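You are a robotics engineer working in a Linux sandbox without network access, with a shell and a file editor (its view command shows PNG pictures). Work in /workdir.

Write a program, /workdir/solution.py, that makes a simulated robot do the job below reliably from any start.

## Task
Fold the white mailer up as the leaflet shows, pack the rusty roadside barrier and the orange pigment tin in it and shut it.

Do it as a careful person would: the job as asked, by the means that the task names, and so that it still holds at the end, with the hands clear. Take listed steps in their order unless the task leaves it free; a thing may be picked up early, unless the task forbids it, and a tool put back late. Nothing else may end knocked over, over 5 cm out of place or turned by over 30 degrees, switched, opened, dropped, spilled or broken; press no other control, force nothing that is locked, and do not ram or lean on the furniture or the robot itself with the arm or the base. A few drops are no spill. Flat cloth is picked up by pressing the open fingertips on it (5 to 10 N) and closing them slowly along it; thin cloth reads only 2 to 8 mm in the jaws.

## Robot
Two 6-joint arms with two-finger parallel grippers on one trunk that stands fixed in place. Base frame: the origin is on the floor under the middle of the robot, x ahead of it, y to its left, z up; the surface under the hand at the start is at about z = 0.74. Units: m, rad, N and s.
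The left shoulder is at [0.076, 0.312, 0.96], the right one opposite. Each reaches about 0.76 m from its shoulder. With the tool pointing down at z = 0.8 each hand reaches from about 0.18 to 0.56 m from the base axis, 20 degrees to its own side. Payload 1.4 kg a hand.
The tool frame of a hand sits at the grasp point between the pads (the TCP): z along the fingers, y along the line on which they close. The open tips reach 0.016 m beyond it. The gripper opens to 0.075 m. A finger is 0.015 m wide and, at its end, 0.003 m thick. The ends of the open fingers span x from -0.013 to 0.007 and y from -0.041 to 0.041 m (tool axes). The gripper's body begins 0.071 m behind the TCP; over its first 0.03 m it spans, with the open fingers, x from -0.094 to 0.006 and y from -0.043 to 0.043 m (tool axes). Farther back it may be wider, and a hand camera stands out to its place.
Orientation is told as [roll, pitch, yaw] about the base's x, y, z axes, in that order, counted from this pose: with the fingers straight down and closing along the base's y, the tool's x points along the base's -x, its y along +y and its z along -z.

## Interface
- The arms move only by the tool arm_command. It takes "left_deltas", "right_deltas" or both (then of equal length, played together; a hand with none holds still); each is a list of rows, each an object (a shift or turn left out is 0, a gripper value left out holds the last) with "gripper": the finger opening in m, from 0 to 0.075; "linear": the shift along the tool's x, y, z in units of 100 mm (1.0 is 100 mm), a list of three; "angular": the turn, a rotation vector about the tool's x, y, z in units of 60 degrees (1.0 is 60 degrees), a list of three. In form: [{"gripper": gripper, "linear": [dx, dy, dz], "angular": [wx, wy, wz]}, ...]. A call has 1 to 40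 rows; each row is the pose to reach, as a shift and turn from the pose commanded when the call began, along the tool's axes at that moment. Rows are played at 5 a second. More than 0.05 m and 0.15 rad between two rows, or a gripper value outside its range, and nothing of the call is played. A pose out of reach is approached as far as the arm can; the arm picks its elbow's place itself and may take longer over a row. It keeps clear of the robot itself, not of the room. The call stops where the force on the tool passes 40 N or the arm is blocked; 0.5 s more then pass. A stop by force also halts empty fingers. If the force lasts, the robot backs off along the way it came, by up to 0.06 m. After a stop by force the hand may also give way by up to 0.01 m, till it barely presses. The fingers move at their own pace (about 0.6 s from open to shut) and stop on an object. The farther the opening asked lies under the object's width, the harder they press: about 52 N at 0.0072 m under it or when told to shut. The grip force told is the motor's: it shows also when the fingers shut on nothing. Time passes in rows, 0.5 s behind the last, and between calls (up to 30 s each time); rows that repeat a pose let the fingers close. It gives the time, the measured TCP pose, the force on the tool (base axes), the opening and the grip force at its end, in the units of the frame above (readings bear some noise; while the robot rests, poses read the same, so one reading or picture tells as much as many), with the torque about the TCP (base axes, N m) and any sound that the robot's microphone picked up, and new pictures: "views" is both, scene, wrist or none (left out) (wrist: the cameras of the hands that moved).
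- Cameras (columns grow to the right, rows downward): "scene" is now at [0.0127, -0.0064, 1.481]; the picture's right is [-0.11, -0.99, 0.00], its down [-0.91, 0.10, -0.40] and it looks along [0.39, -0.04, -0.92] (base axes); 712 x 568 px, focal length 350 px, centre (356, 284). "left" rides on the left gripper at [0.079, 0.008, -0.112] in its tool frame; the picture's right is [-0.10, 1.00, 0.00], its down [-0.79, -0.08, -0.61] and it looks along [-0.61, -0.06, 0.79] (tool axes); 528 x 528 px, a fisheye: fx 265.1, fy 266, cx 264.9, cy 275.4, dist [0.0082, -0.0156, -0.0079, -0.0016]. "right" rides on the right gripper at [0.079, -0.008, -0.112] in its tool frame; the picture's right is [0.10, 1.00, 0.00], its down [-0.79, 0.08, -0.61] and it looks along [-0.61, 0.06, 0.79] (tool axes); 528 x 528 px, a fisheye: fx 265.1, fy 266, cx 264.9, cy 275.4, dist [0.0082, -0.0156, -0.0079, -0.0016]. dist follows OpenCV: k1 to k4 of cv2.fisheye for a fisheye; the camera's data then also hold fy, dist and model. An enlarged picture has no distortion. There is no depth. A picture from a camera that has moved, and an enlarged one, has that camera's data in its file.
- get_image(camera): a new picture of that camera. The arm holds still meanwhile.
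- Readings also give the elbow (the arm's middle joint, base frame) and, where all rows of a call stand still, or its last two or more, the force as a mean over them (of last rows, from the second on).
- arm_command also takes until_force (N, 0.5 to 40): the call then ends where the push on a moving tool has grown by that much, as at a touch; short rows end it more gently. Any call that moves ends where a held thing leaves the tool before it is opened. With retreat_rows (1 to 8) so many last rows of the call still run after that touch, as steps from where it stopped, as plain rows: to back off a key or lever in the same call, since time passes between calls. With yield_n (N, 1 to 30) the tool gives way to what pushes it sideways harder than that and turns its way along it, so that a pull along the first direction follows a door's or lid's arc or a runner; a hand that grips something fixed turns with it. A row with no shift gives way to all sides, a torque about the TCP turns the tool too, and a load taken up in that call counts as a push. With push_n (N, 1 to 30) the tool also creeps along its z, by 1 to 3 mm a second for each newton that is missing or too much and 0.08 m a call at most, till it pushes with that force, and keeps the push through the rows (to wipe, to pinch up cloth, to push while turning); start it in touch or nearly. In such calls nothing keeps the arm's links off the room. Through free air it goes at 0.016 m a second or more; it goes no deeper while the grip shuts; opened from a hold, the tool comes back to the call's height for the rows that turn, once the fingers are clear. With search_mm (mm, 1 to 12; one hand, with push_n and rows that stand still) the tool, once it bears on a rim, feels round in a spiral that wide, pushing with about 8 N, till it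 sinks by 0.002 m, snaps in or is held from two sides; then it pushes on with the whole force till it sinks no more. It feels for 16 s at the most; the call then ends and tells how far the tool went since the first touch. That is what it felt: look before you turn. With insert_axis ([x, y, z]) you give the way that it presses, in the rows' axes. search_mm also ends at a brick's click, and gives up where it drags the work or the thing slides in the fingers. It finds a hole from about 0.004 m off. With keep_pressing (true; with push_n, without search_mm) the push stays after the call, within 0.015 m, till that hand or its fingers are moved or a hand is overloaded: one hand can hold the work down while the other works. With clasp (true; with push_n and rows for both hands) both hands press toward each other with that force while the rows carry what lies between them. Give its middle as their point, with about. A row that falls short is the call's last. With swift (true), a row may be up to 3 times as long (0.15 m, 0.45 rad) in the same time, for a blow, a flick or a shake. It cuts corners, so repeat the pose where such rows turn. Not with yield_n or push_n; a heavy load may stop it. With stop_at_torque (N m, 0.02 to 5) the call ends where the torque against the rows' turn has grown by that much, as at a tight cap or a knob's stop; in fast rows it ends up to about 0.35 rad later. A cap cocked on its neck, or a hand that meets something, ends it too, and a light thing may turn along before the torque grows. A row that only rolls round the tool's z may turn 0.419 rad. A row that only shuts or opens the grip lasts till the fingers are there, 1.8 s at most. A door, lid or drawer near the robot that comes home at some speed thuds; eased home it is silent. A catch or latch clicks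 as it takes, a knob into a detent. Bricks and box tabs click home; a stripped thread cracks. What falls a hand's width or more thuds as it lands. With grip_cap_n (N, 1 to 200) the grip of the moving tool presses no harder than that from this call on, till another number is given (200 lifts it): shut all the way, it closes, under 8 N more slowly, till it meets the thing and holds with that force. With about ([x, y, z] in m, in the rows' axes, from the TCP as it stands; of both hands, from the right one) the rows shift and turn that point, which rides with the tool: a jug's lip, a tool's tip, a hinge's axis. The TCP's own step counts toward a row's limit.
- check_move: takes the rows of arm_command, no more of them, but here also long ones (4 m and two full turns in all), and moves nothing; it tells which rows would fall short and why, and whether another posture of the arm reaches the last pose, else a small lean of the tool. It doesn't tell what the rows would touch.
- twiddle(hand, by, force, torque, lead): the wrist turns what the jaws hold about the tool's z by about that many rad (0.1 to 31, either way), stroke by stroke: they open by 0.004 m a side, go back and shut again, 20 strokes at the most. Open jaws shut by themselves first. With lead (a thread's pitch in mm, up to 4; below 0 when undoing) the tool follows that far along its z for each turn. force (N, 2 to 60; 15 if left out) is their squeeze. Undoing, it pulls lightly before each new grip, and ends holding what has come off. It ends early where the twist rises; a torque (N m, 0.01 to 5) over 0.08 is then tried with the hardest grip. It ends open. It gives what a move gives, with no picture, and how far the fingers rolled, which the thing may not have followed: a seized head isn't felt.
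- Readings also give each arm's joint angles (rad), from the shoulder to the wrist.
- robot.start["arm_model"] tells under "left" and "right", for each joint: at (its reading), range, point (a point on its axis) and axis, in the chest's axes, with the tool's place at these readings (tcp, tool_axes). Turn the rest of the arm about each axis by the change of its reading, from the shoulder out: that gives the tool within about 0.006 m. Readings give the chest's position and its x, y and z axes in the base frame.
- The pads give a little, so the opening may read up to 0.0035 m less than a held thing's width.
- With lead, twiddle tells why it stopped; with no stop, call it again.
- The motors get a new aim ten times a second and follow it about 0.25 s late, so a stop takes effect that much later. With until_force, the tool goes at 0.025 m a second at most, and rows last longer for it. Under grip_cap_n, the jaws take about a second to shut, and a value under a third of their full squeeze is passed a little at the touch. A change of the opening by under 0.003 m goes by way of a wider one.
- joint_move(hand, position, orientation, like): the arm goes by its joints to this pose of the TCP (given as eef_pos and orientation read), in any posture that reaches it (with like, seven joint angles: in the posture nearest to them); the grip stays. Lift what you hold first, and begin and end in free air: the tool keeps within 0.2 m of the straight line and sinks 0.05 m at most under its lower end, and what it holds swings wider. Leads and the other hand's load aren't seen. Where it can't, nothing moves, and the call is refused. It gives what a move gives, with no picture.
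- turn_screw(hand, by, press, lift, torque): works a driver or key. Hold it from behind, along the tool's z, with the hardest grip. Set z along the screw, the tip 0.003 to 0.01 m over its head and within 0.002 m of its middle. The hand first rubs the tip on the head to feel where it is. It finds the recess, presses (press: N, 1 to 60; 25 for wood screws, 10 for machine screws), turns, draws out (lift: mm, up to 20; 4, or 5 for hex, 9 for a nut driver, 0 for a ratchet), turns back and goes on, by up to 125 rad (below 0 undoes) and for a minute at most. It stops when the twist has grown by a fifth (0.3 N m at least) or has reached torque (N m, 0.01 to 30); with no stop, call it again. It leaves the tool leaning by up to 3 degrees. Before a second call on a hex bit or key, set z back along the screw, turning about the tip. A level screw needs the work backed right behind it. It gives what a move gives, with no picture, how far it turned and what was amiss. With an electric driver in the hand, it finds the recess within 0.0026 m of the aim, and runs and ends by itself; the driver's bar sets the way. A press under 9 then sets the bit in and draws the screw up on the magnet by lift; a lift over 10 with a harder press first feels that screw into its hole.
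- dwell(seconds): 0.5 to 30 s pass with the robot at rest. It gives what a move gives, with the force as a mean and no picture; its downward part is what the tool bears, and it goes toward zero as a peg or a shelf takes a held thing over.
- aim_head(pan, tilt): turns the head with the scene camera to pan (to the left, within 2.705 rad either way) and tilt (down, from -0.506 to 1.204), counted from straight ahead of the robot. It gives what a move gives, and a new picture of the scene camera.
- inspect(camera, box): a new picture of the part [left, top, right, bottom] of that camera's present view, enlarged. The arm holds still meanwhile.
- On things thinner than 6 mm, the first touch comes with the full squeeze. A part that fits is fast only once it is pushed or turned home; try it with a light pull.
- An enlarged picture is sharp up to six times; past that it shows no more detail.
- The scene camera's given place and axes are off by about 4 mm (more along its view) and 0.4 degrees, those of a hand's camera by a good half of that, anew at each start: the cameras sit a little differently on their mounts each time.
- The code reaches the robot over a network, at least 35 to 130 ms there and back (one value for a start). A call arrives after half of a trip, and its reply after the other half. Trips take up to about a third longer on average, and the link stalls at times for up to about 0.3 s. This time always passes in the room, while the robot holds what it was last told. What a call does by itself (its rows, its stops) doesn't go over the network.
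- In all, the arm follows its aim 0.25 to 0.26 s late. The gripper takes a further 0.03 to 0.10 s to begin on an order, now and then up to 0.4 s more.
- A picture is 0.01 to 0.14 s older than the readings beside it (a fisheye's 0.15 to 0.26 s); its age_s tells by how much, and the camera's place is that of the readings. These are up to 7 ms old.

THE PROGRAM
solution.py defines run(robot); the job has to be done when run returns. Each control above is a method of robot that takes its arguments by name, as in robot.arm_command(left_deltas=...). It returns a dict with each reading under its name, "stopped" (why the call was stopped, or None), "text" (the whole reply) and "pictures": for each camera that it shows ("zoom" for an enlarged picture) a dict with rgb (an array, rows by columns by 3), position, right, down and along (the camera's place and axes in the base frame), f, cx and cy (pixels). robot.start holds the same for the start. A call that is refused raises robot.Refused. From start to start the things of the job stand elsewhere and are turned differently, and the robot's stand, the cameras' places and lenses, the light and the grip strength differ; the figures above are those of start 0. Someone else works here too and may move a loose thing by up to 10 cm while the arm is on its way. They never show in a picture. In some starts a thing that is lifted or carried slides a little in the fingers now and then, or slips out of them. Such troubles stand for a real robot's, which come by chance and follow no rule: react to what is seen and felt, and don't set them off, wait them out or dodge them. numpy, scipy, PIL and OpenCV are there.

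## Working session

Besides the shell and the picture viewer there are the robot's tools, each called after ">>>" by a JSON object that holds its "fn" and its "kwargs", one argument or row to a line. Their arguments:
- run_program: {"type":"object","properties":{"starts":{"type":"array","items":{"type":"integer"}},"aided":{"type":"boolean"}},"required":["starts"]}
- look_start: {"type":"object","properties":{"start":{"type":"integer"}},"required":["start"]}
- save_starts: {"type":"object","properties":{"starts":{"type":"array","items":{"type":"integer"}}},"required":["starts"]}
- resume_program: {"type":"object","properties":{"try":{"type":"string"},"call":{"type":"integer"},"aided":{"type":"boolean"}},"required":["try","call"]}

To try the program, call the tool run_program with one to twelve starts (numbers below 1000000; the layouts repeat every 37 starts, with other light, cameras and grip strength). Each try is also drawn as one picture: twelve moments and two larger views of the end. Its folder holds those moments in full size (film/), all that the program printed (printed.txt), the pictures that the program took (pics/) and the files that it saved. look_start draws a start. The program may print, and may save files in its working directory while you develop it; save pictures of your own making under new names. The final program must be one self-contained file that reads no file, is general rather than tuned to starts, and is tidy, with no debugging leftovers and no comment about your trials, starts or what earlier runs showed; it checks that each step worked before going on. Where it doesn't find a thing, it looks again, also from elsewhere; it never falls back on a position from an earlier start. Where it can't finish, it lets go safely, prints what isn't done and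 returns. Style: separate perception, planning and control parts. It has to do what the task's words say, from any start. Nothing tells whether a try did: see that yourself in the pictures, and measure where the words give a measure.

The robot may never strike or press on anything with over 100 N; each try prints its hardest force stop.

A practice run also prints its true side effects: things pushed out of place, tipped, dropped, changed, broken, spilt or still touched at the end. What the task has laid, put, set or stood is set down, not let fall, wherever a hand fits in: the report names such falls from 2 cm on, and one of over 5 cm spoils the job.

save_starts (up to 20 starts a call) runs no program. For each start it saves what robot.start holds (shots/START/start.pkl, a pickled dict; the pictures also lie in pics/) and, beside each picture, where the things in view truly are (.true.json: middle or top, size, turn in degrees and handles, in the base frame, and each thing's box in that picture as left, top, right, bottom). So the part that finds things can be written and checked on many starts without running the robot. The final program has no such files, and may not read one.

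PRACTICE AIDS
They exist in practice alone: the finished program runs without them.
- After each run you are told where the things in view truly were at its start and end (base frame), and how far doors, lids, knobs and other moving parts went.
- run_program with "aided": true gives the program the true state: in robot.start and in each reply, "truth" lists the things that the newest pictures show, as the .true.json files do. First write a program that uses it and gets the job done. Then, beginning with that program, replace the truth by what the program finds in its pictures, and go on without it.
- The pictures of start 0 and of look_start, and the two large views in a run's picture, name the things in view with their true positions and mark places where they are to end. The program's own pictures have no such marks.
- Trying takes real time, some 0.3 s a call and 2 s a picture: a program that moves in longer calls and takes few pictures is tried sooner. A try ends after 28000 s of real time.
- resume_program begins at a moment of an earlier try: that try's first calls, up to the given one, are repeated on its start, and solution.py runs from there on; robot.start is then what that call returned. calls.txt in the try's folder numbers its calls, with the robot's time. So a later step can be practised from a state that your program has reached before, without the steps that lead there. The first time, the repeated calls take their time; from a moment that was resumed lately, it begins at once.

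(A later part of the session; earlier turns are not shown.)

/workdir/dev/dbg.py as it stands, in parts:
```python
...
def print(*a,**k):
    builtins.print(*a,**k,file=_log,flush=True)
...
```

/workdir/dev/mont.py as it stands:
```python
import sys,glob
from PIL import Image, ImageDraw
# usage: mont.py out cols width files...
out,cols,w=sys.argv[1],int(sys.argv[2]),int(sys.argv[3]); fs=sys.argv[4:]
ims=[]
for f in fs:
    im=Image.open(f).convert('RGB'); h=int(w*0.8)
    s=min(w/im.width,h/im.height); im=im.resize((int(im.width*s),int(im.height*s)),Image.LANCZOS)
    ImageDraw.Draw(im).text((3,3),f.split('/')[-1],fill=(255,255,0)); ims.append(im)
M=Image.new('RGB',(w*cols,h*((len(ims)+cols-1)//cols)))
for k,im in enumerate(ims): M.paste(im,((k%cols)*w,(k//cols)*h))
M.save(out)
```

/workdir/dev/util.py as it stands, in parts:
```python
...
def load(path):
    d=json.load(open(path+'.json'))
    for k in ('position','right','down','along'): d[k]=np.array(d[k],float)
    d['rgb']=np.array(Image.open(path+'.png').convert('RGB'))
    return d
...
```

```bash
cd /workdir; ls; ls dev; ls runs; cat mk.sh last.sh pm.sh
```

```text
Finger (tool mm): straight edge x=+7; tip x -5..7 at z=+16; 45deg slope to x=-55 at z=-40, curving to x=-95 at z=-55; base z=-68. thickness 3 at tip, 8 at 28mm, 17 at 55, 26 at 75 (outer side). body y+-45, z -71..-100; motor cyl r30 at x=-44; camera cube 25mm at (85,0,-125) on stalk. True tip was ~10mm off reading.
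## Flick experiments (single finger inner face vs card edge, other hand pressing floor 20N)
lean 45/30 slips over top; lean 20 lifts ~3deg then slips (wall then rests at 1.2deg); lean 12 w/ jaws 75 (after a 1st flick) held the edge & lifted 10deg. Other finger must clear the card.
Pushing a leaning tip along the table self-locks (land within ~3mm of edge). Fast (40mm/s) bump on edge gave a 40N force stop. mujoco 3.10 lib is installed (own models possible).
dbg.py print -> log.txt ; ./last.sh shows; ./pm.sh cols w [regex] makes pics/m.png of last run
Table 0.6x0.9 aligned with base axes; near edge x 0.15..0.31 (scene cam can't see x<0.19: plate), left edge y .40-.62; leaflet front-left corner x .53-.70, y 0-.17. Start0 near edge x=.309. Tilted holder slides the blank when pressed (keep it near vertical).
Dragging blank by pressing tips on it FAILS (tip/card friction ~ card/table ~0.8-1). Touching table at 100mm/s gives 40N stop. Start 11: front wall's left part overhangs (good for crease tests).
__pycache__
dev
last.sh
mk.sh
pics
pm.sh
runs
shots
solution.py
start0
core.py
dbg.py
e1.py
e2.py
e3.py
e4.py
fing.py
mont.py
rect.py
top.py
util.py
002_start0
003_start0
004_start0
005_start0
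006_start0
007_start0
008_start0
009_start0
010_start0
011_start0
012_start11
013_start11
#!/bin/bash
cd /workdir/dev; out=""; for f in "$@"; do out="$out $f.py"; done; cat $out > ../solution.py; python3 -m py_compile ../solution.py
#!/bin/bash
cd /workdir; d=$(ls -d runs/* | tail -1); echo $d; cut -c1-${1:-220} $d/log.txt $d/printed.txt
#!/bin/bash
cd /workdir; rm -f pics/m.png; d=$(ls -d runs/* | tail -1); python3 dev/mont.py pics/m.png ${1:-4} ${2:-400} $(ls $d/pics/*.png | grep -v /000_ | grep -E "${3:-png}")
```

```bash
cd /workdir; cat dev/core.py dev/dbg.py dev/e4.py dev/util.py
```

```text
import numpy as np
import cv2
from scipy.spatial.transform import Rotation

DOWN = np.diag([-1.0, 1.0, -1.0])
UP = np.array([0.0, 0.0, 1.0])
HANDS = ("left", "right")


def unit(v):
    v = np.asarray(v, float)
    return v / np.linalg.norm(v)


def rot(axis, angle):
    return cv2.Rodrigues(unit(axis) * float(angle))[0]


def rotvec(R):
    return Rotation.from_matrix(R).as_rotvec()


def from_rpy(rpy):
    return Rotation.from_euler("xyz", rpy).as_matrix() @ DOWN


def to_rpy(R):
    return Rotation.from_matrix(R @ DOWN).as_euler("xyz")


def tool_frame(z, y):
    z = unit(z)
    y = unit(np.asarray(y, float) - z * np.dot(y, z))
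    return np.column_stack([np.cross(y, z), y, z])


class Kinematics:
    JOINTS = [0, 1, 3, 4, 5, 6]

    def __init__(self, model, chest):
        j = self.JOINTS
        self.at = np.array(model["at"])[j]
        self.range = np.array(model["range"])[j]
        self.point = np.array(model["point"])[j] + chest
        self.axis = np.array([unit(model["axis"][i]) for i in j])
        self.tcp = np.array(model["tcp"]) + chest
        u, _, vt = np.linalg.svd(np.array(model["tool_axes"]))
        self.axes = (u @ vt).T

    def forward(self, q):
        R, t = np.eye(3), np.zeros(3)
        points, axes = [], []
        for a, p, d in zip(self.axis, self.point, q - self.at):
            points.append(R @ p + t)
            axes.append(R @ a)
            step = cv2.Rodrigues(a * d)[0]
            t = t + R @ (p - step @ p)
            R = R @ step
        return R @ self.tcp + t, R @ self.axes, np.array(points), np.array(axes)

    def inverse(self, p, R, q):
        q = np.array(q, float)
        for _ in range(60):
            tcp, axes_now, points, axes = self.forward(q)
            error = np.r_[p - tcp, 0.2 * cv2.Rodrigues(R @ axes_now.T)[0].ravel()]
            if np.linalg.norm(error) < 1e-4:
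                break
            J = np.vstack([np.cross(axes, tcp - points).T, 0.2 * axes.T])
            step = J.T @ np.linalg.solve(J @ J.T + 1e-4 * np.eye(6), error)
            q = np.clip(q + step * min(1.0, 0.4 / np.abs(step).max()), *self.range.T)
        return q, float(np.linalg.norm(error))


class Arms:
    def __init__(self, robot):
        self.robot = robot
        self.last = robot.start
        chest = np.array(robot.start["chest position"])
        self.kin = {h: Kinematics(robot.start["arm_model"][h], chest) for h in HANDS}
        self.aim = {h: self.pose(h) for h in HANDS}
        self.grip = {h: min(0.075, self.last[h + "_grip_width"]) for h in HANDS}

    def pose(self, h):
        return np.array(self.last[h + "_eef_pos"]), from_rpy(self.last[h + "_orientation"])

    def joints(self, h):
        return np.array(self.last[h + "_joint angles"])[Kinematics.JOINTS]

    def force(self, h):
        return np.array(self.last[h + "_force"])

    def jump(self, h, p, R):
        self.last = self.robot.joint_move(hand=h, position=[float(v) for v in p], orientation=[float(v) for v in to_rpy(R)])
        self.aim[h] = (np.array(p, float), R)
        return self.last

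    def play(self, rows, **options):
        args = {}
        for h, poses in rows.items():
            p0, R0 = self.aim[h]
            args[h + "_deltas"] = [
                {"gripper": float(g), "linear": (R0.T @ (p - p0) * 10).tolist(),
                 "angular": (rotvec(R0.T @ R) / (np.pi / 3)).tolist()} for p, R, g in poses]
        self.last = self.robot.arm_command(**args, **options)
        for h, poses in rows.items():
            self.aim[h] = self.pose(h) if self.last["stopped"] else poses[-1][:2]
            self.grip[h] = poses[-1][2]
        return self.last

    def move(self, paths, step=0.03, turn=0.12, **options):
        count = max(len(v) for v in paths.values())
        rows = {h: [] for h in paths}
        now = {h: (*self.aim[h], self.grip[h]) for h in paths}
        for i in range(count):
            goal = {}
            for h, path in paths.items():
                w = path[min(i, len(path) - 1)]
                goal[h] = (np.array(w[0], float), w[1], w[2] if len(w) > 2 else now[h][2])
            spin = {h: rotvec(goal[h][1] @ now[h][1].T) for h in paths}
            n = max(1, *(int(np.ceil(max(np.linalg.norm(goal[h][0] - now[h][0]) / step,
                                         np.linalg.norm(spin[h]) / turn) - 1e-6)) for h in paths))
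            for h in paths:
                for s in np.arange(1, n + 1) / n:
                    rows[h].append((now[h][0] + s * (goal[h][0] - now[h][0]),
                                    cv2.Rodrigues(spin[h] * s)[0] @ now[h][1], goal[h][2]))
            now = goal
        total = len(next(iter(rows.values())))
        for i in range(0, total, 40):
            if self.play({h: r[i:i + 40] for h, r in rows.items()}, **options)["stopped"]:
                break
        return self.last

np.set_printoptions(precision=4, suppress=True, linewidth=200)
def show(A, tag, hands=HANDS):
    r = A.last
    for h in hands:
        p, R = A.pose(h)
        print(f"{tag} t={r['time']:.1f} {h[0]} p={p} e={np.round((p-A.aim[h][0])*1000,1)} r={np.round(np.degrees(rotvec(R@A.aim[h][1].T)),1)} F={np.round(A.force(h),1)} g={r[h+'_grip_width']:.4f}", r['stopped'] or '', r.get('sound',''))

def angles(r):
    return ' '.join(f"{t['name'][13:].replace('left ','L').replace('right ','R').replace(' ','')}={t['now']:.1f}" for t in r.get('truth',[]) if 'now' in t and abs(t['now'])>0.4)
def boxpose(r):
    for t in r.get('truth',[]):
        if t['name']=='white mailer': return t['centre'],t['yaw'],t['tilt']
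class Fr:
    def __init__(s,c,yaw):
        s.o=np.array([c[0],c[1],0.74]); s.R=rot(UP,np.radians(yaw))
    def p(s,x,y,z): return s.o+s.R@np.array([x,y,z])/1000
    def v(s,x,y,z): return s.R@np.array([x,y,z],float)
def zoom(A,P,size=110):
    cam=A.robot.start['pictures']['scene'] if not hasattr(A,'cam') else A.cam
    c=P-cam['position']; u=cam['cx']+cam['f']*(c@cam['right'])/(c@cam['along']); w=cam['cy']+cam['f']*(c@cam['down'])/(c@cam['along'])
    return A.robot.inspect(camera='scene',box=[int(u-size),int(w-size*.8),int(u+size),int(w+size*.8)])
def at(P,R,tip,g):
    return (P-R@np.array(tip)/1000,R,g)
import builtins
_log=open('log.txt','w')
def print(*a,**k):
    builtins.print(*a,**k,file=_log,flush=True)
def wz(A,h,box=(165,110,365,290)):
    return A.robot.inspect(camera=h,box=list(box))
def run(robot):
    A=Arms(robot); A.cam=robot.start['pictures']['scene']
    c,yaw,_=boxpose(robot.start); B=Fr(c,yaw)
    TIP=(0,0,16)
    RL=tool_frame(B.v(0.2,-0.25,-1),B.v(-1,0,0))
    A.jump('right',[0.28,-0.2,0.92],DOWN)
    A.jump('left',*at(B.p(-70,15,120),RL,TIP,0)[:2])
    A.move({'left':[at(B.p(-70,15,30),RL,TIP,0.0)]},step=0.03)
    A.move({'left':[at(B.p(-70,15,0),RL,TIP,0.0),at(B.p(-75,5,-45),RL,TIP,0.0)]},step=0.006); show(A,'hold',['left'])
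    S=dict(lean=45,g=0.045); h='right'; X=-25
    def pose(x,y,z):
        RR=tool_frame(B.v(-0.5,np.tan(np.radians(S['lean'])),-1),B.v(0,-1,-1)); return at(B.p(x,y,z),RR,(0,S['g']*500,16),S['g'])
    def go(x,y,z,tag,pic=True,step=0.005,quiet=False,**k):
        S.update(k)
        A.move({h:[pose(x,y,z)]},step=step,turn=0.06)
        p,R=A.pose(h); r=A.last
        if pic: r=wz(A,h,(130,60,420,310))
        if not quiet: print(' ',tag,(x,y,z),'tip',np.round(B.R.T@(p+R@np.array((0,S['g']*500,16))/1000-B.o)*1000,1),'F',np.round(B.R.T@A.force(h),1),A.last['stopped'] or '',angles(r),boxpose(r))
    A.jump(h,*pose(X,-150,100)[:2])
    go(X,-150,-12,'down',0,0.01)
    go(X,-119,-12,'under')
    def arc(a,r=56): return X,round(-61.5-r*np.cos(np.radians(a))),round(r*np.sin(np.radians(a)))
    for a in (5,10,15,20,30):
        go(*arc(a),f'a{a}',a==30)
    go(X,-120,-10,'release')
    for top in (60,90,115,140):
        for a in range(10,top,25): go(*arc(a,50),f'a{a}',0,0.01,top!=140)
        go(*arc(top,50),f'a{top}',1)
        for a in range(top-25,0,-25): go(*arc(a,50),f'b{a}',0,0.01,top!=140)
        go(X,-122,0,'release')
        A.last=robot.dwell(seconds=5); print(angles(A.last))
    A.last=robot.dwell(seconds=20); print(angles(A.last))
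import json, numpy as np, cv2
from PIL import Image
def load(path):
    d=json.load(open(path+'.json'))
    for k in ('position','right','down','along'): d[k]=np.array(d[k],float)
    d['rgb']=np.array(Image.open(path+'.png').convert('RGB'))
    return d
def proj(c,P):
    P=np.asarray(P,float)-c['position']
    x,y,z=P@c['right'],P@c['down'],P@c['along']
    if c.get('model')=='fisheye':
        r=np.hypot(x,y); th=np.arctan2(r,z); k=c['dist']
        td=th*(1+k[0]*th**2+k[1]*th**4+k[2]*th**6+k[3]*th**8)
        s=td/np.maximum(r,1e-9)
        return np.stack([c['cx']+c['f']*x*s,c['cy']+c['fy']*y*s],-1)
    return np.stack([c['cx']+c['f']*x/z,c['cy']+c['f']*y/z],-1)
def unproj(c,uv,z=0.74):
    uv=np.asarray(uv,float)
    d=c['along']+((uv[...,0:1]-c['cx'])/c['f'])*c['right']+((uv[...,1:2]-c['cy'])/c['f'])*c['down']
    return c['position']+d*((z-c['position'][2])/d[...,2:3])
```

View /workdir/start0/pics/000_scene.png

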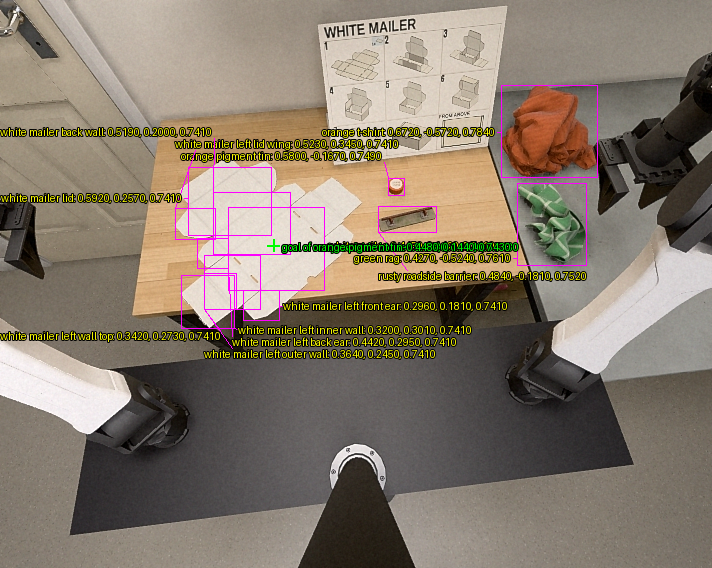

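```bash
cd /workdir; python3 - <<'E'
import json,glob
for s in range(20):
    t=json.load(open(f'shots/{s}/pics/000_scene.true.json'))
    t=t if isinstance(t,list) else t.get('things',t)
    o={x['name']:x for x in t}
    def f(n):
        x=o.get(n)
        return None if x is None else (x.get('centre') and [round(v,3) for v in x['centre'][:2]],round(x.get('yaw',0)))
    print(s,f('white mailer'),f('rusty roadside barrier'),f('orange pigment tin'))
E
cat shots/0/pics/000_scene.true.json | head -c 3000
```

```text
0 ([0.445, 0.142], -52) ([0.484, -0.181], 99) ([0.58, -0.167], 85)
1 ([0.375, 0.286], -114) ([0.351, -0.204], 20) ([0.37, -0.098], 45)
2 ([0.426, 0.18], -42) ([0.4, -0.359], 166) ([0.401, -0.219], 87)
3 ([0.428, 0.152], -108) ([0.419, -0.315], 75) ([0.334, -0.143], -110)
4 ([0.443, 0.219], -69) ([0.354, -0.042], 0) ([0.468, -0.136], 5)
5 ([0.345, 0.265], -104) ([0.489, -0.217], -104) ([0.339, -0.026], 66)
6 ([0.451, 0.191], 10) ([0.282, -0.099], -91) ([0.309, -0.208], 5)
7 ([0.291, 0.37], -86) ([0.319, -0.105], -80) ([0.299, 0.043], -137)
8 ([0.495, 0.218], -67) ([0.538, -0.246], -146) ([0.52, -0.138], 31)
9 ([0.442, 0.19], -72) ([0.436, -0.15], -73) ([0.528, -0.102], 3)
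10 ([0.409, 0.25], -101) ([0.516, -0.159], 15) ([0.402, -0.072], -124)
11 ([0.371, 0.141], -75) ([0.49, -0.195], 19) ([0.356, -0.221], 87)
12 ([0.371, -0.001], 53) ([0.392, -0.348], -31) ([0.403, -0.234], -40)
13 ([0.441, 0.172], -101) ([0.369, -0.172], -16) ([0.483, -0.286], -155)
14 ([0.328, 0.166], 153) ([0.235, -0.264], 66) ([0.419, -0.074], 154)
15 ([0.456, 0.083], -43) ([0.432, -0.237], 38) ([0.44, -0.342], -34)
16 ([0.311, 0.281], -60) ([0.243, -0.012], 108) ([0.484, 0.033], 150)
17 ([0.458, 0.187], -72) ([0.498, -0.148], -21) ([0.359, -0.289], -114)
18 ([0.394, 0.308], -105) ([0.471, 0.024], 121) ([0.307, -0.074], 126)
19 ([0.402, 0.359], -80) ([0.413, -0.11], 3) ([0.528, 0.04], 7)
{"time_s": 0.0, "things": [{"name": "white mailer", "centre": [0.445, 0.142, 0.741], "size": [0.196, 0.123, 0.003], "yaw": -52.0, "tilt": 0, "foot_top_z": [0.74, 0.743], "box": [228, 207, 324, 290]}, {"name": "rusty roadside barrier", "centre": [0.484, -0.181, 0.752], "size": [0.144, 0.036, 0.024], "yaw": 99.0, "tilt": 0, "foot_top_z": [0.74, 0.764], "box": [378, 206, 436, 232]}, {"name": "white mailer inside", "top": [0.448, 0.144, 0.743], "size": [0.152, 0.096], "yaw": -52.0}, {"name": "orange pigment tin", "centre": [0.58, -0.167, 0.749], "size": [0.041, 0.041, 0.019], "yaw": 85.0, "tilt": 0, "foot_top_z": [0.74, 0.759], "box": [388, 178, 404, 195]}, {"name": "green rag", "centre": [0.427, -0.524, 0.761], "corners": [[0.318, -0.513, 0.762], [0.344, -0.563, 0.759], [0.534, -0.562, 0.757], [0.542, -0.481, 0.752]], "top_z": 0.811, "own_corners": [[0.432, -0.464, 0.742], [0.345, -0.499, 0.742], [0.502, -0.503, 0.764], [0.529, -0.512, 0.741]], "lies_open": 0.24, "box": [517, 183, 586, 265]}, {"name": "white mailer left inner wall", "centre": [0.32, 0.301, 0.741], "handles": [[0.305, 0.32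, 0.741]], "moves": "turns", "axis": [0.79, 0.62, 0.0], "pivot": [0.34, 0.275, 0.741], "now": 0.0, "shut_open": [90.0, 0.0], "box": [181, 275, 234, 328]}, {"name": "white mailer left wall top", "centre": [0.342, 0.273, 0.741], "moves": "turns", "axis": [0.79, 0.62, 0.0], "pivot": [0.344, 0.27, 0.741], "now": 0.0, "shut_open": [90.0, 0.0], "box": [204, 273, 236, 309]}, {"name": "white mailer left back ear", "centre": [0.442, 0.295, 0.741], "handles": [[0.425, 0.31, 0.741]], "moves": "turns", "axis": [0.79, 0.62, 0.0], "pivot": [0.461, 0.275, 0.741], "now": 0.0, "shut_open": [90.0, 0.0], "box": [197, 238, 228, 268]}, {"name": "white mailer left lid wing", "centre": [0.523, 0.345, 0.741], "handles": [[0.519, 0.371, 0.741]], "moves": "turns", "axis": [0.79, 0.62, 0.0], "pivot": [0.536, 0.324, 0.741], "now": 0.0, "shut_open": [90.0, 0.0], "box": [175, 208, 215, 239]}, {"name": "white mailer left outer wall", "centre": [0.364, 0.245, 0.741], "moves": "turns", "axis": [0.79, 0.62, 0.0], "pivot": [0.384, 0.219, 0.741], "now": 0.0, "shut_open": [90.0, 0.0], "box": [204, 255, 260, 309]}, {"name": "orange t-shirt", "centre": [0.672, -0.572, 0.784], "corners": [[0.581, -0.501, 0.743], [0.607, -0.72, 0.747], [0.756, -0.673, 0.742], [0.735, -0.497, 0.801]], "top_z": 0.884, "own_corners": [[0.578, -0.581, 0.743], [0.682, -0.553, 0.742], [0.591, -0.701, 0.752], [0.603, -0.513, 0.741]], "lies_open": 0.12, "neck": [0.782, -0.605, 0.745], "box": [501, 85, 597, 177]}, {"name": "white mailer left front ear", "centre": [0.296, 0.181, 0.741], "handles": [[0.286, 0.2, 0.741]], "moves": "turns", "axis": [0.79, 0.62, 0.0], "pivot": [0.312, 0.158, 0.741], "now": -0.0, "shut_open": [90.0, 0.0], "box": [243, 290, 279, 320]}, {"name": "white mailer lid", "centre": [0.592, 0.257, 0.741], "moves": "turns",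 "axis": [0.62, -0.79, 0.0], "pivot": [0.544, 0.22, 0.741], "now": -0.0, "shut_open": [90.0, 
```

```bash
cd /workdir; python3 dev/mont.py pics/m.png 5 356 $(for s in $(seq 0 19); do echo shots/$s/pics/000_scene.png; done); ls runs/*/pics | grep -c png; ls runs/00[2-5]*/pics | grep png | tr '\n' ' '
```

```text
171
000_left.png 000_right.png 000_scene.png 001_zoom.png 002_zoom.png 003_zoom.png 004_zoom.png 005_zoom.png 006_zoom.png 007_zoom.png 000_left.png 000_right.png 000_scene.png 006_zoom.png 007_right.png 009_zoom.png 010_right.png 013_zoom.png 014_right.png 016_zoom.png 017_right.png 047_zoom.png 048_right.png 000_left.png 000_right.png 000_scene.png 004_zoom.png 008_zoom.png 013_zoom.png 000_left.png 000_right.png 000_scene.png 006_zoom.png 007_right.png 009_zoom.png 012_zoom.png 014_zoom.png 015_right.png 017_zoom.png 019_zoom.png 022_zoom.png 024_zoom.png 026_zoom.png 031_zoom.png 034_zoom.png 037_zoom.png 039_zoom.png 042_zoom.png 045_zoom.png 
```

View /workdir/pics/m.png

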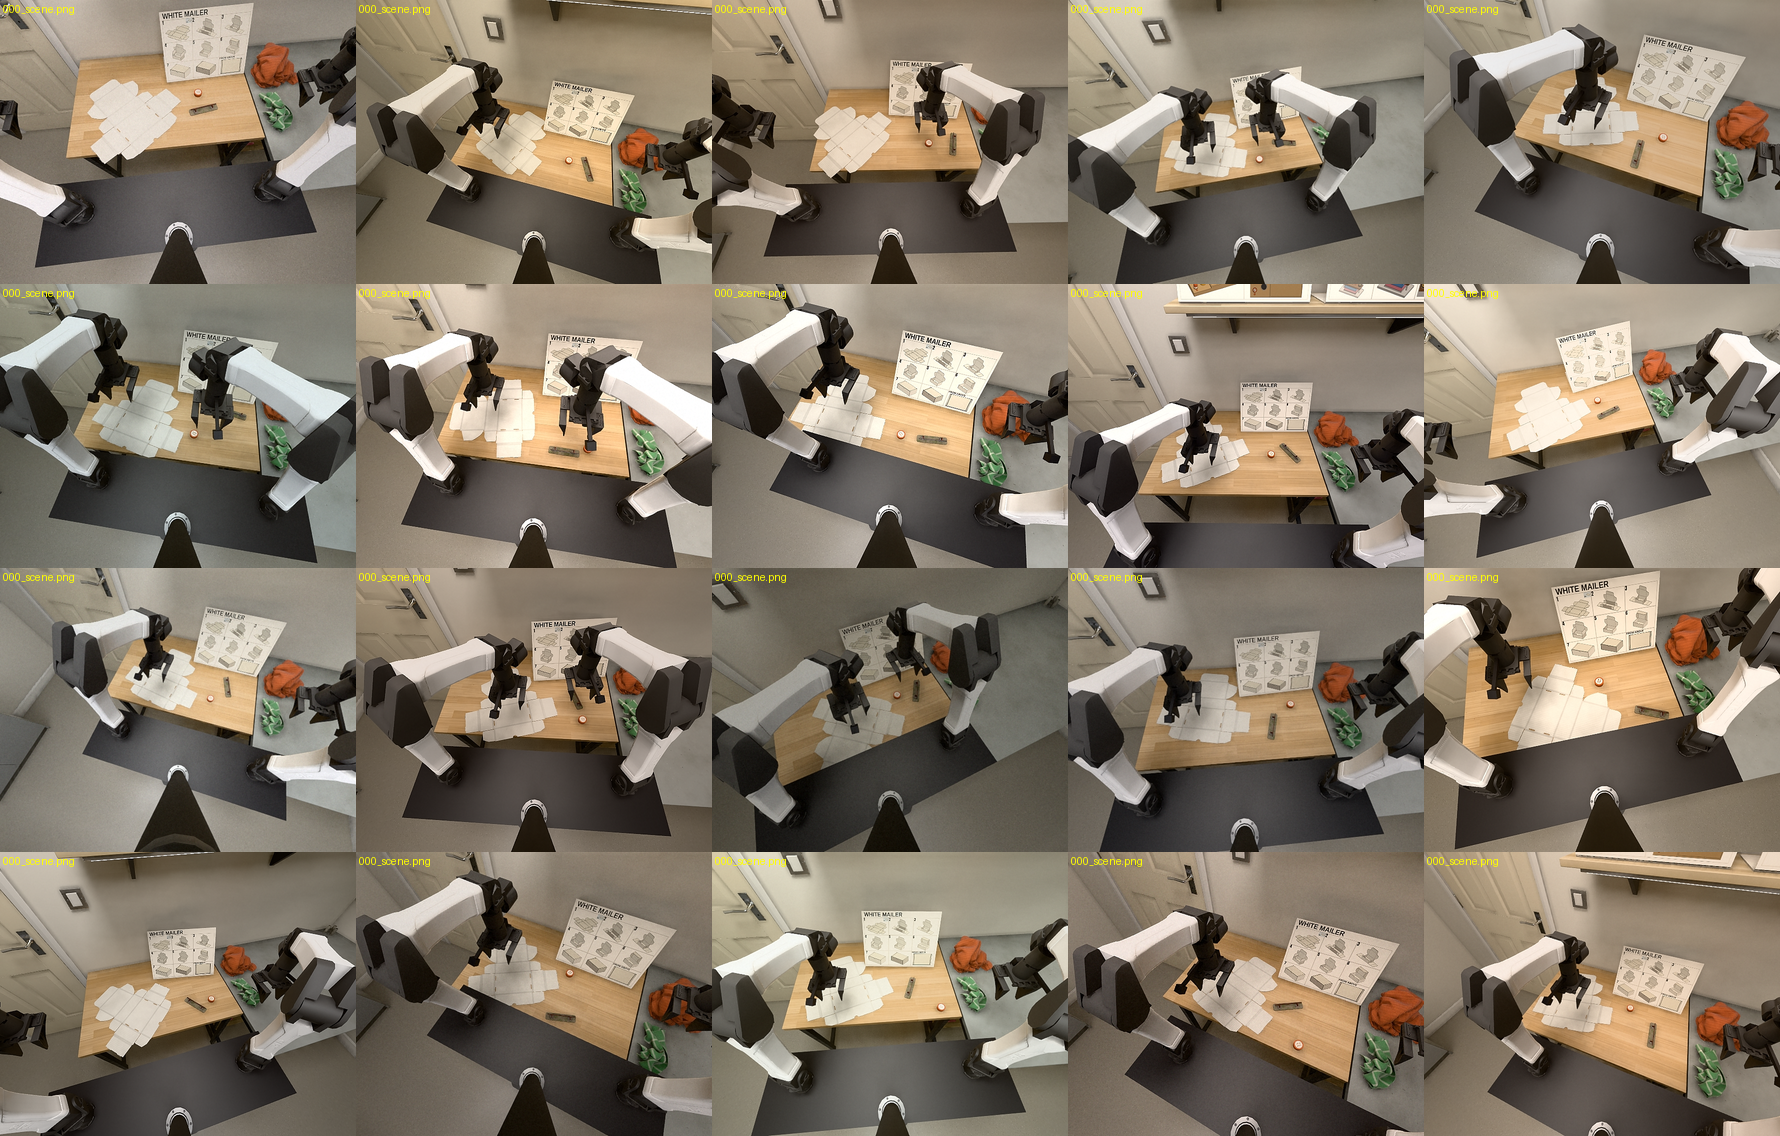

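```bash
cd /workdir; ls runs/00[6-9]*/pics runs/01*/pics | grep -E "(left|right).png|:" | grep -v 000_ | tr '\n' ' '; python3 dev/mont.py pics/m.png 3 528 runs/005_start0/pics/007_right.png runs/005_start0/pics/015_right.png shots/11/pics/000_left.png; cat runs/005_start0/pics/007_right.json
```

```text
runs/006_start0/pics: runs/007_start0/pics: runs/008_start0/pics: runs/009_start0/pics: runs/010_start0/pics: runs/011_start0/pics: runs/012_start11/pics: runs/013_start11/pics: {"position": [0.3522, -0.0887, 0.8719], "right": [-0.4958, -0.5025, -0.7083], "down": [-0.8676, 0.3208, 0.3798], "along": [0.0364, 0.8029, -0.595], "f": 265.1, "cx": 264.9, "cy": 275.4, "fy": 266.0, "dist": [0.0082, -0.0156, -0.0079, -0.0016], "model": "fisheye", "age_s": 0.232}
```

View /workdir/pics/m.png

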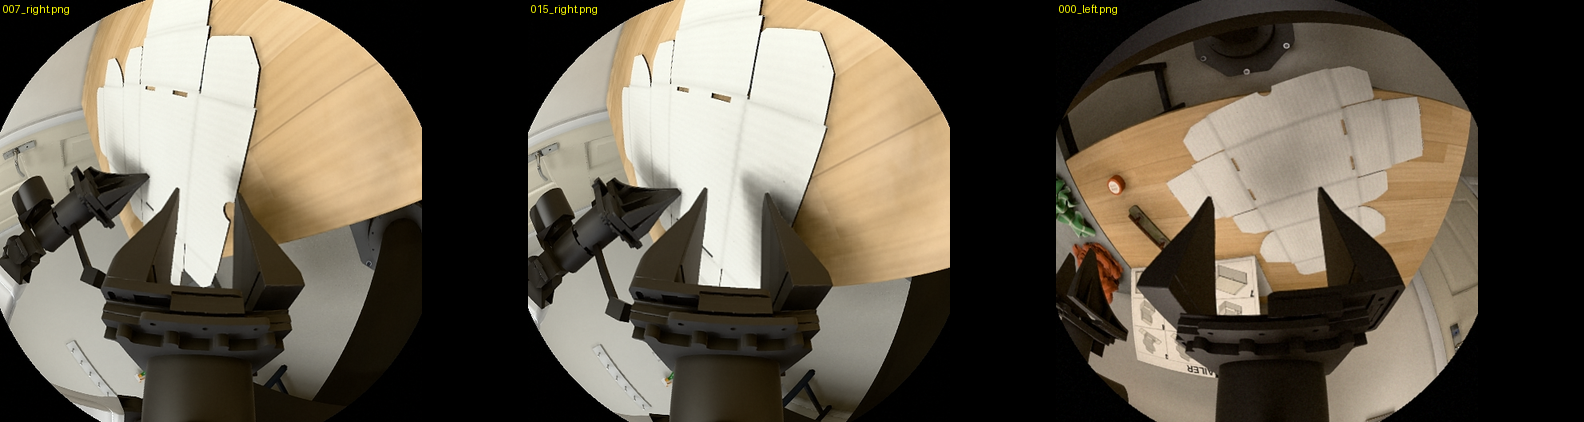

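```bash
cd /workdir; ls runs/009_start0/pics/*.png runs/010_start0/pics/*.png | tr '\n' ' '; python3 dev/mont.py pics/m.png 3 600 $(ls runs/010_start0/pics/*zoom.png | tail -4) $(ls runs/007_start0/pics/*zoom.png | head -2); python3 - <<'E'
import json,glob,numpy as np
from collections import defaultdict
D=defaultdict(list)
for s in range(20):
  for cam in ('scene','left','right'):
    t=json.load(open(f'shots/{s}/pics/000_{cam}.true.json'))['things']
    o={x['name']:x for x in t}
    if 'white mailer' not in o: continue
    m=o['white mailer']; c=np.array(m['centre'][:2]); a=np.radians(m['yaw']); R=np.array([[np.cos(a),np.sin(a)],[-np.sin(a),np.cos(a)]])
    for n,x in o.items():
        if 'pivot' in x:
            D[n].append(np.r_[R@(np.array(x['pivot'][:2])-c),R@(np.array(x['centre'][:2])-c),R@(np.array(x['handles'][0][:2])-c) if 'handles' in x else [0,0]]*1000)
for n,v in D.items(): print(n,len(v),np.round(np.mean(v,0),1))
E
```

```text
runs/009_start0/pics/000_left.png runs/009_start0/pics/000_right.png runs/009_start0/pics/000_scene.png runs/009_start0/pics/008_zoom.png runs/009_start0/pics/011_zoom.png runs/009_start0/pics/014_zoom.png runs/009_start0/pics/017_zoom.png runs/009_start0/pics/022_zoom.png runs/009_start0/pics/027_zoom.png runs/009_start0/pics/031_zoom.png runs/009_start0/pics/033_zoom.png runs/009_start0/pics/037_zoom.png runs/009_start0/pics/042_zoom.png runs/009_start0/pics/046_zoom.png runs/009_start0/pics/049_zoom.png runs/009_start0/pics/052_zoom.png runs/009_start0/pics/055_zoom.png runs/009_start0/pics/060_zoom.png runs/010_start0/pics/000_left.png runs/010_start0/pics/000_right.png runs/010_start0/pics/000_scene.png runs/010_start0/pics/012_zoom.png runs/010_start0/pics/014_zoom.png runs/010_start0/pics/023_zoom.png runs/010_start0/pics/025_zoom.png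 runs/010_start0/pics/027_zoom.png runs/010_start0/pics/030_zoom.png runs/010_start0/pics/033_zoom.png runs/010_start0/pics/035_zoom.png runs/010_start0/pics/038_zoom.png runs/010_start0/pics/044_zoom.png runs/010_start0/pics/047_zoom.png runs/010_start0/pics/054_zoom.png runs/010_start0/pics/056_zoom.png runs/010_start0/pics/063_zoom.png runs/010_start0/pics/065_zoom.png white mailer left inner wall 33 [-1.702e+02 -2.000e-01 -2.022e+02  1.000e-01 -2.264e+02  0.000e+00]
white mailer left wall top 57 [-1.633e+02  0.000e+00 -1.668e+02  1.000e-01  0.000e+00  0.000e+00]
white mailer left back ear 48 [ -94.9   94.8 -122.4   92.7 -144.2   88.7]
white mailer left lid wing 15 [ -87.   184.6 -111.2  187.4 -134.8  199.9]
white mailer left outer wall 60 [-9.830e+01  1.000e-01 -1.309e+02  1.000e-01  0.000e+00  0.000e+00]
white mailer left front ear 60 [ -94.8  -94.5 -122.5  -92.6 -144.4  -88.6]
white mailer lid 15 [ -0.  126.4   0.2 186.5   0.    0. ]
white mailer back wall 54 [ 0.1 61.6  0.2 94.2  0.   0. ]
white mailer front wall 54 [ -0.  -61.4  -0.2 -93.6   0.    0. ]
white mailer right front ear 45 [ 94.9 -94.6 122.5 -92.7 144.4 -88.7]
white mailer right outer wall 48 [9.850e+01 1.000e-01 1.312e+02 1.000e-01 0.000e+00 0.000e+00]
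white mailer right wall top 42 [ 1.633e+02 -1.000e-01  1.669e+02 -2.000e-01  0.000e+00  0.000e+00]
white mailer right inner wall 36 [ 1.702e+02  1.000e-01  2.023e+02 -0.000e+00  2.264e+02 -1.000e-01]
white mailer right back ear 42 [ 95.   94.8 122.8  92.8 144.7  88.7]
white mailer right lid wing 9 [ 88.2 184.4 112.6 186.8 136.3 199.5]
white mailer tuck flap 6 [2.000e-01 2.465e+02 1.000e-01 2.750e+02 0.000e+00 2.964e+02]
```

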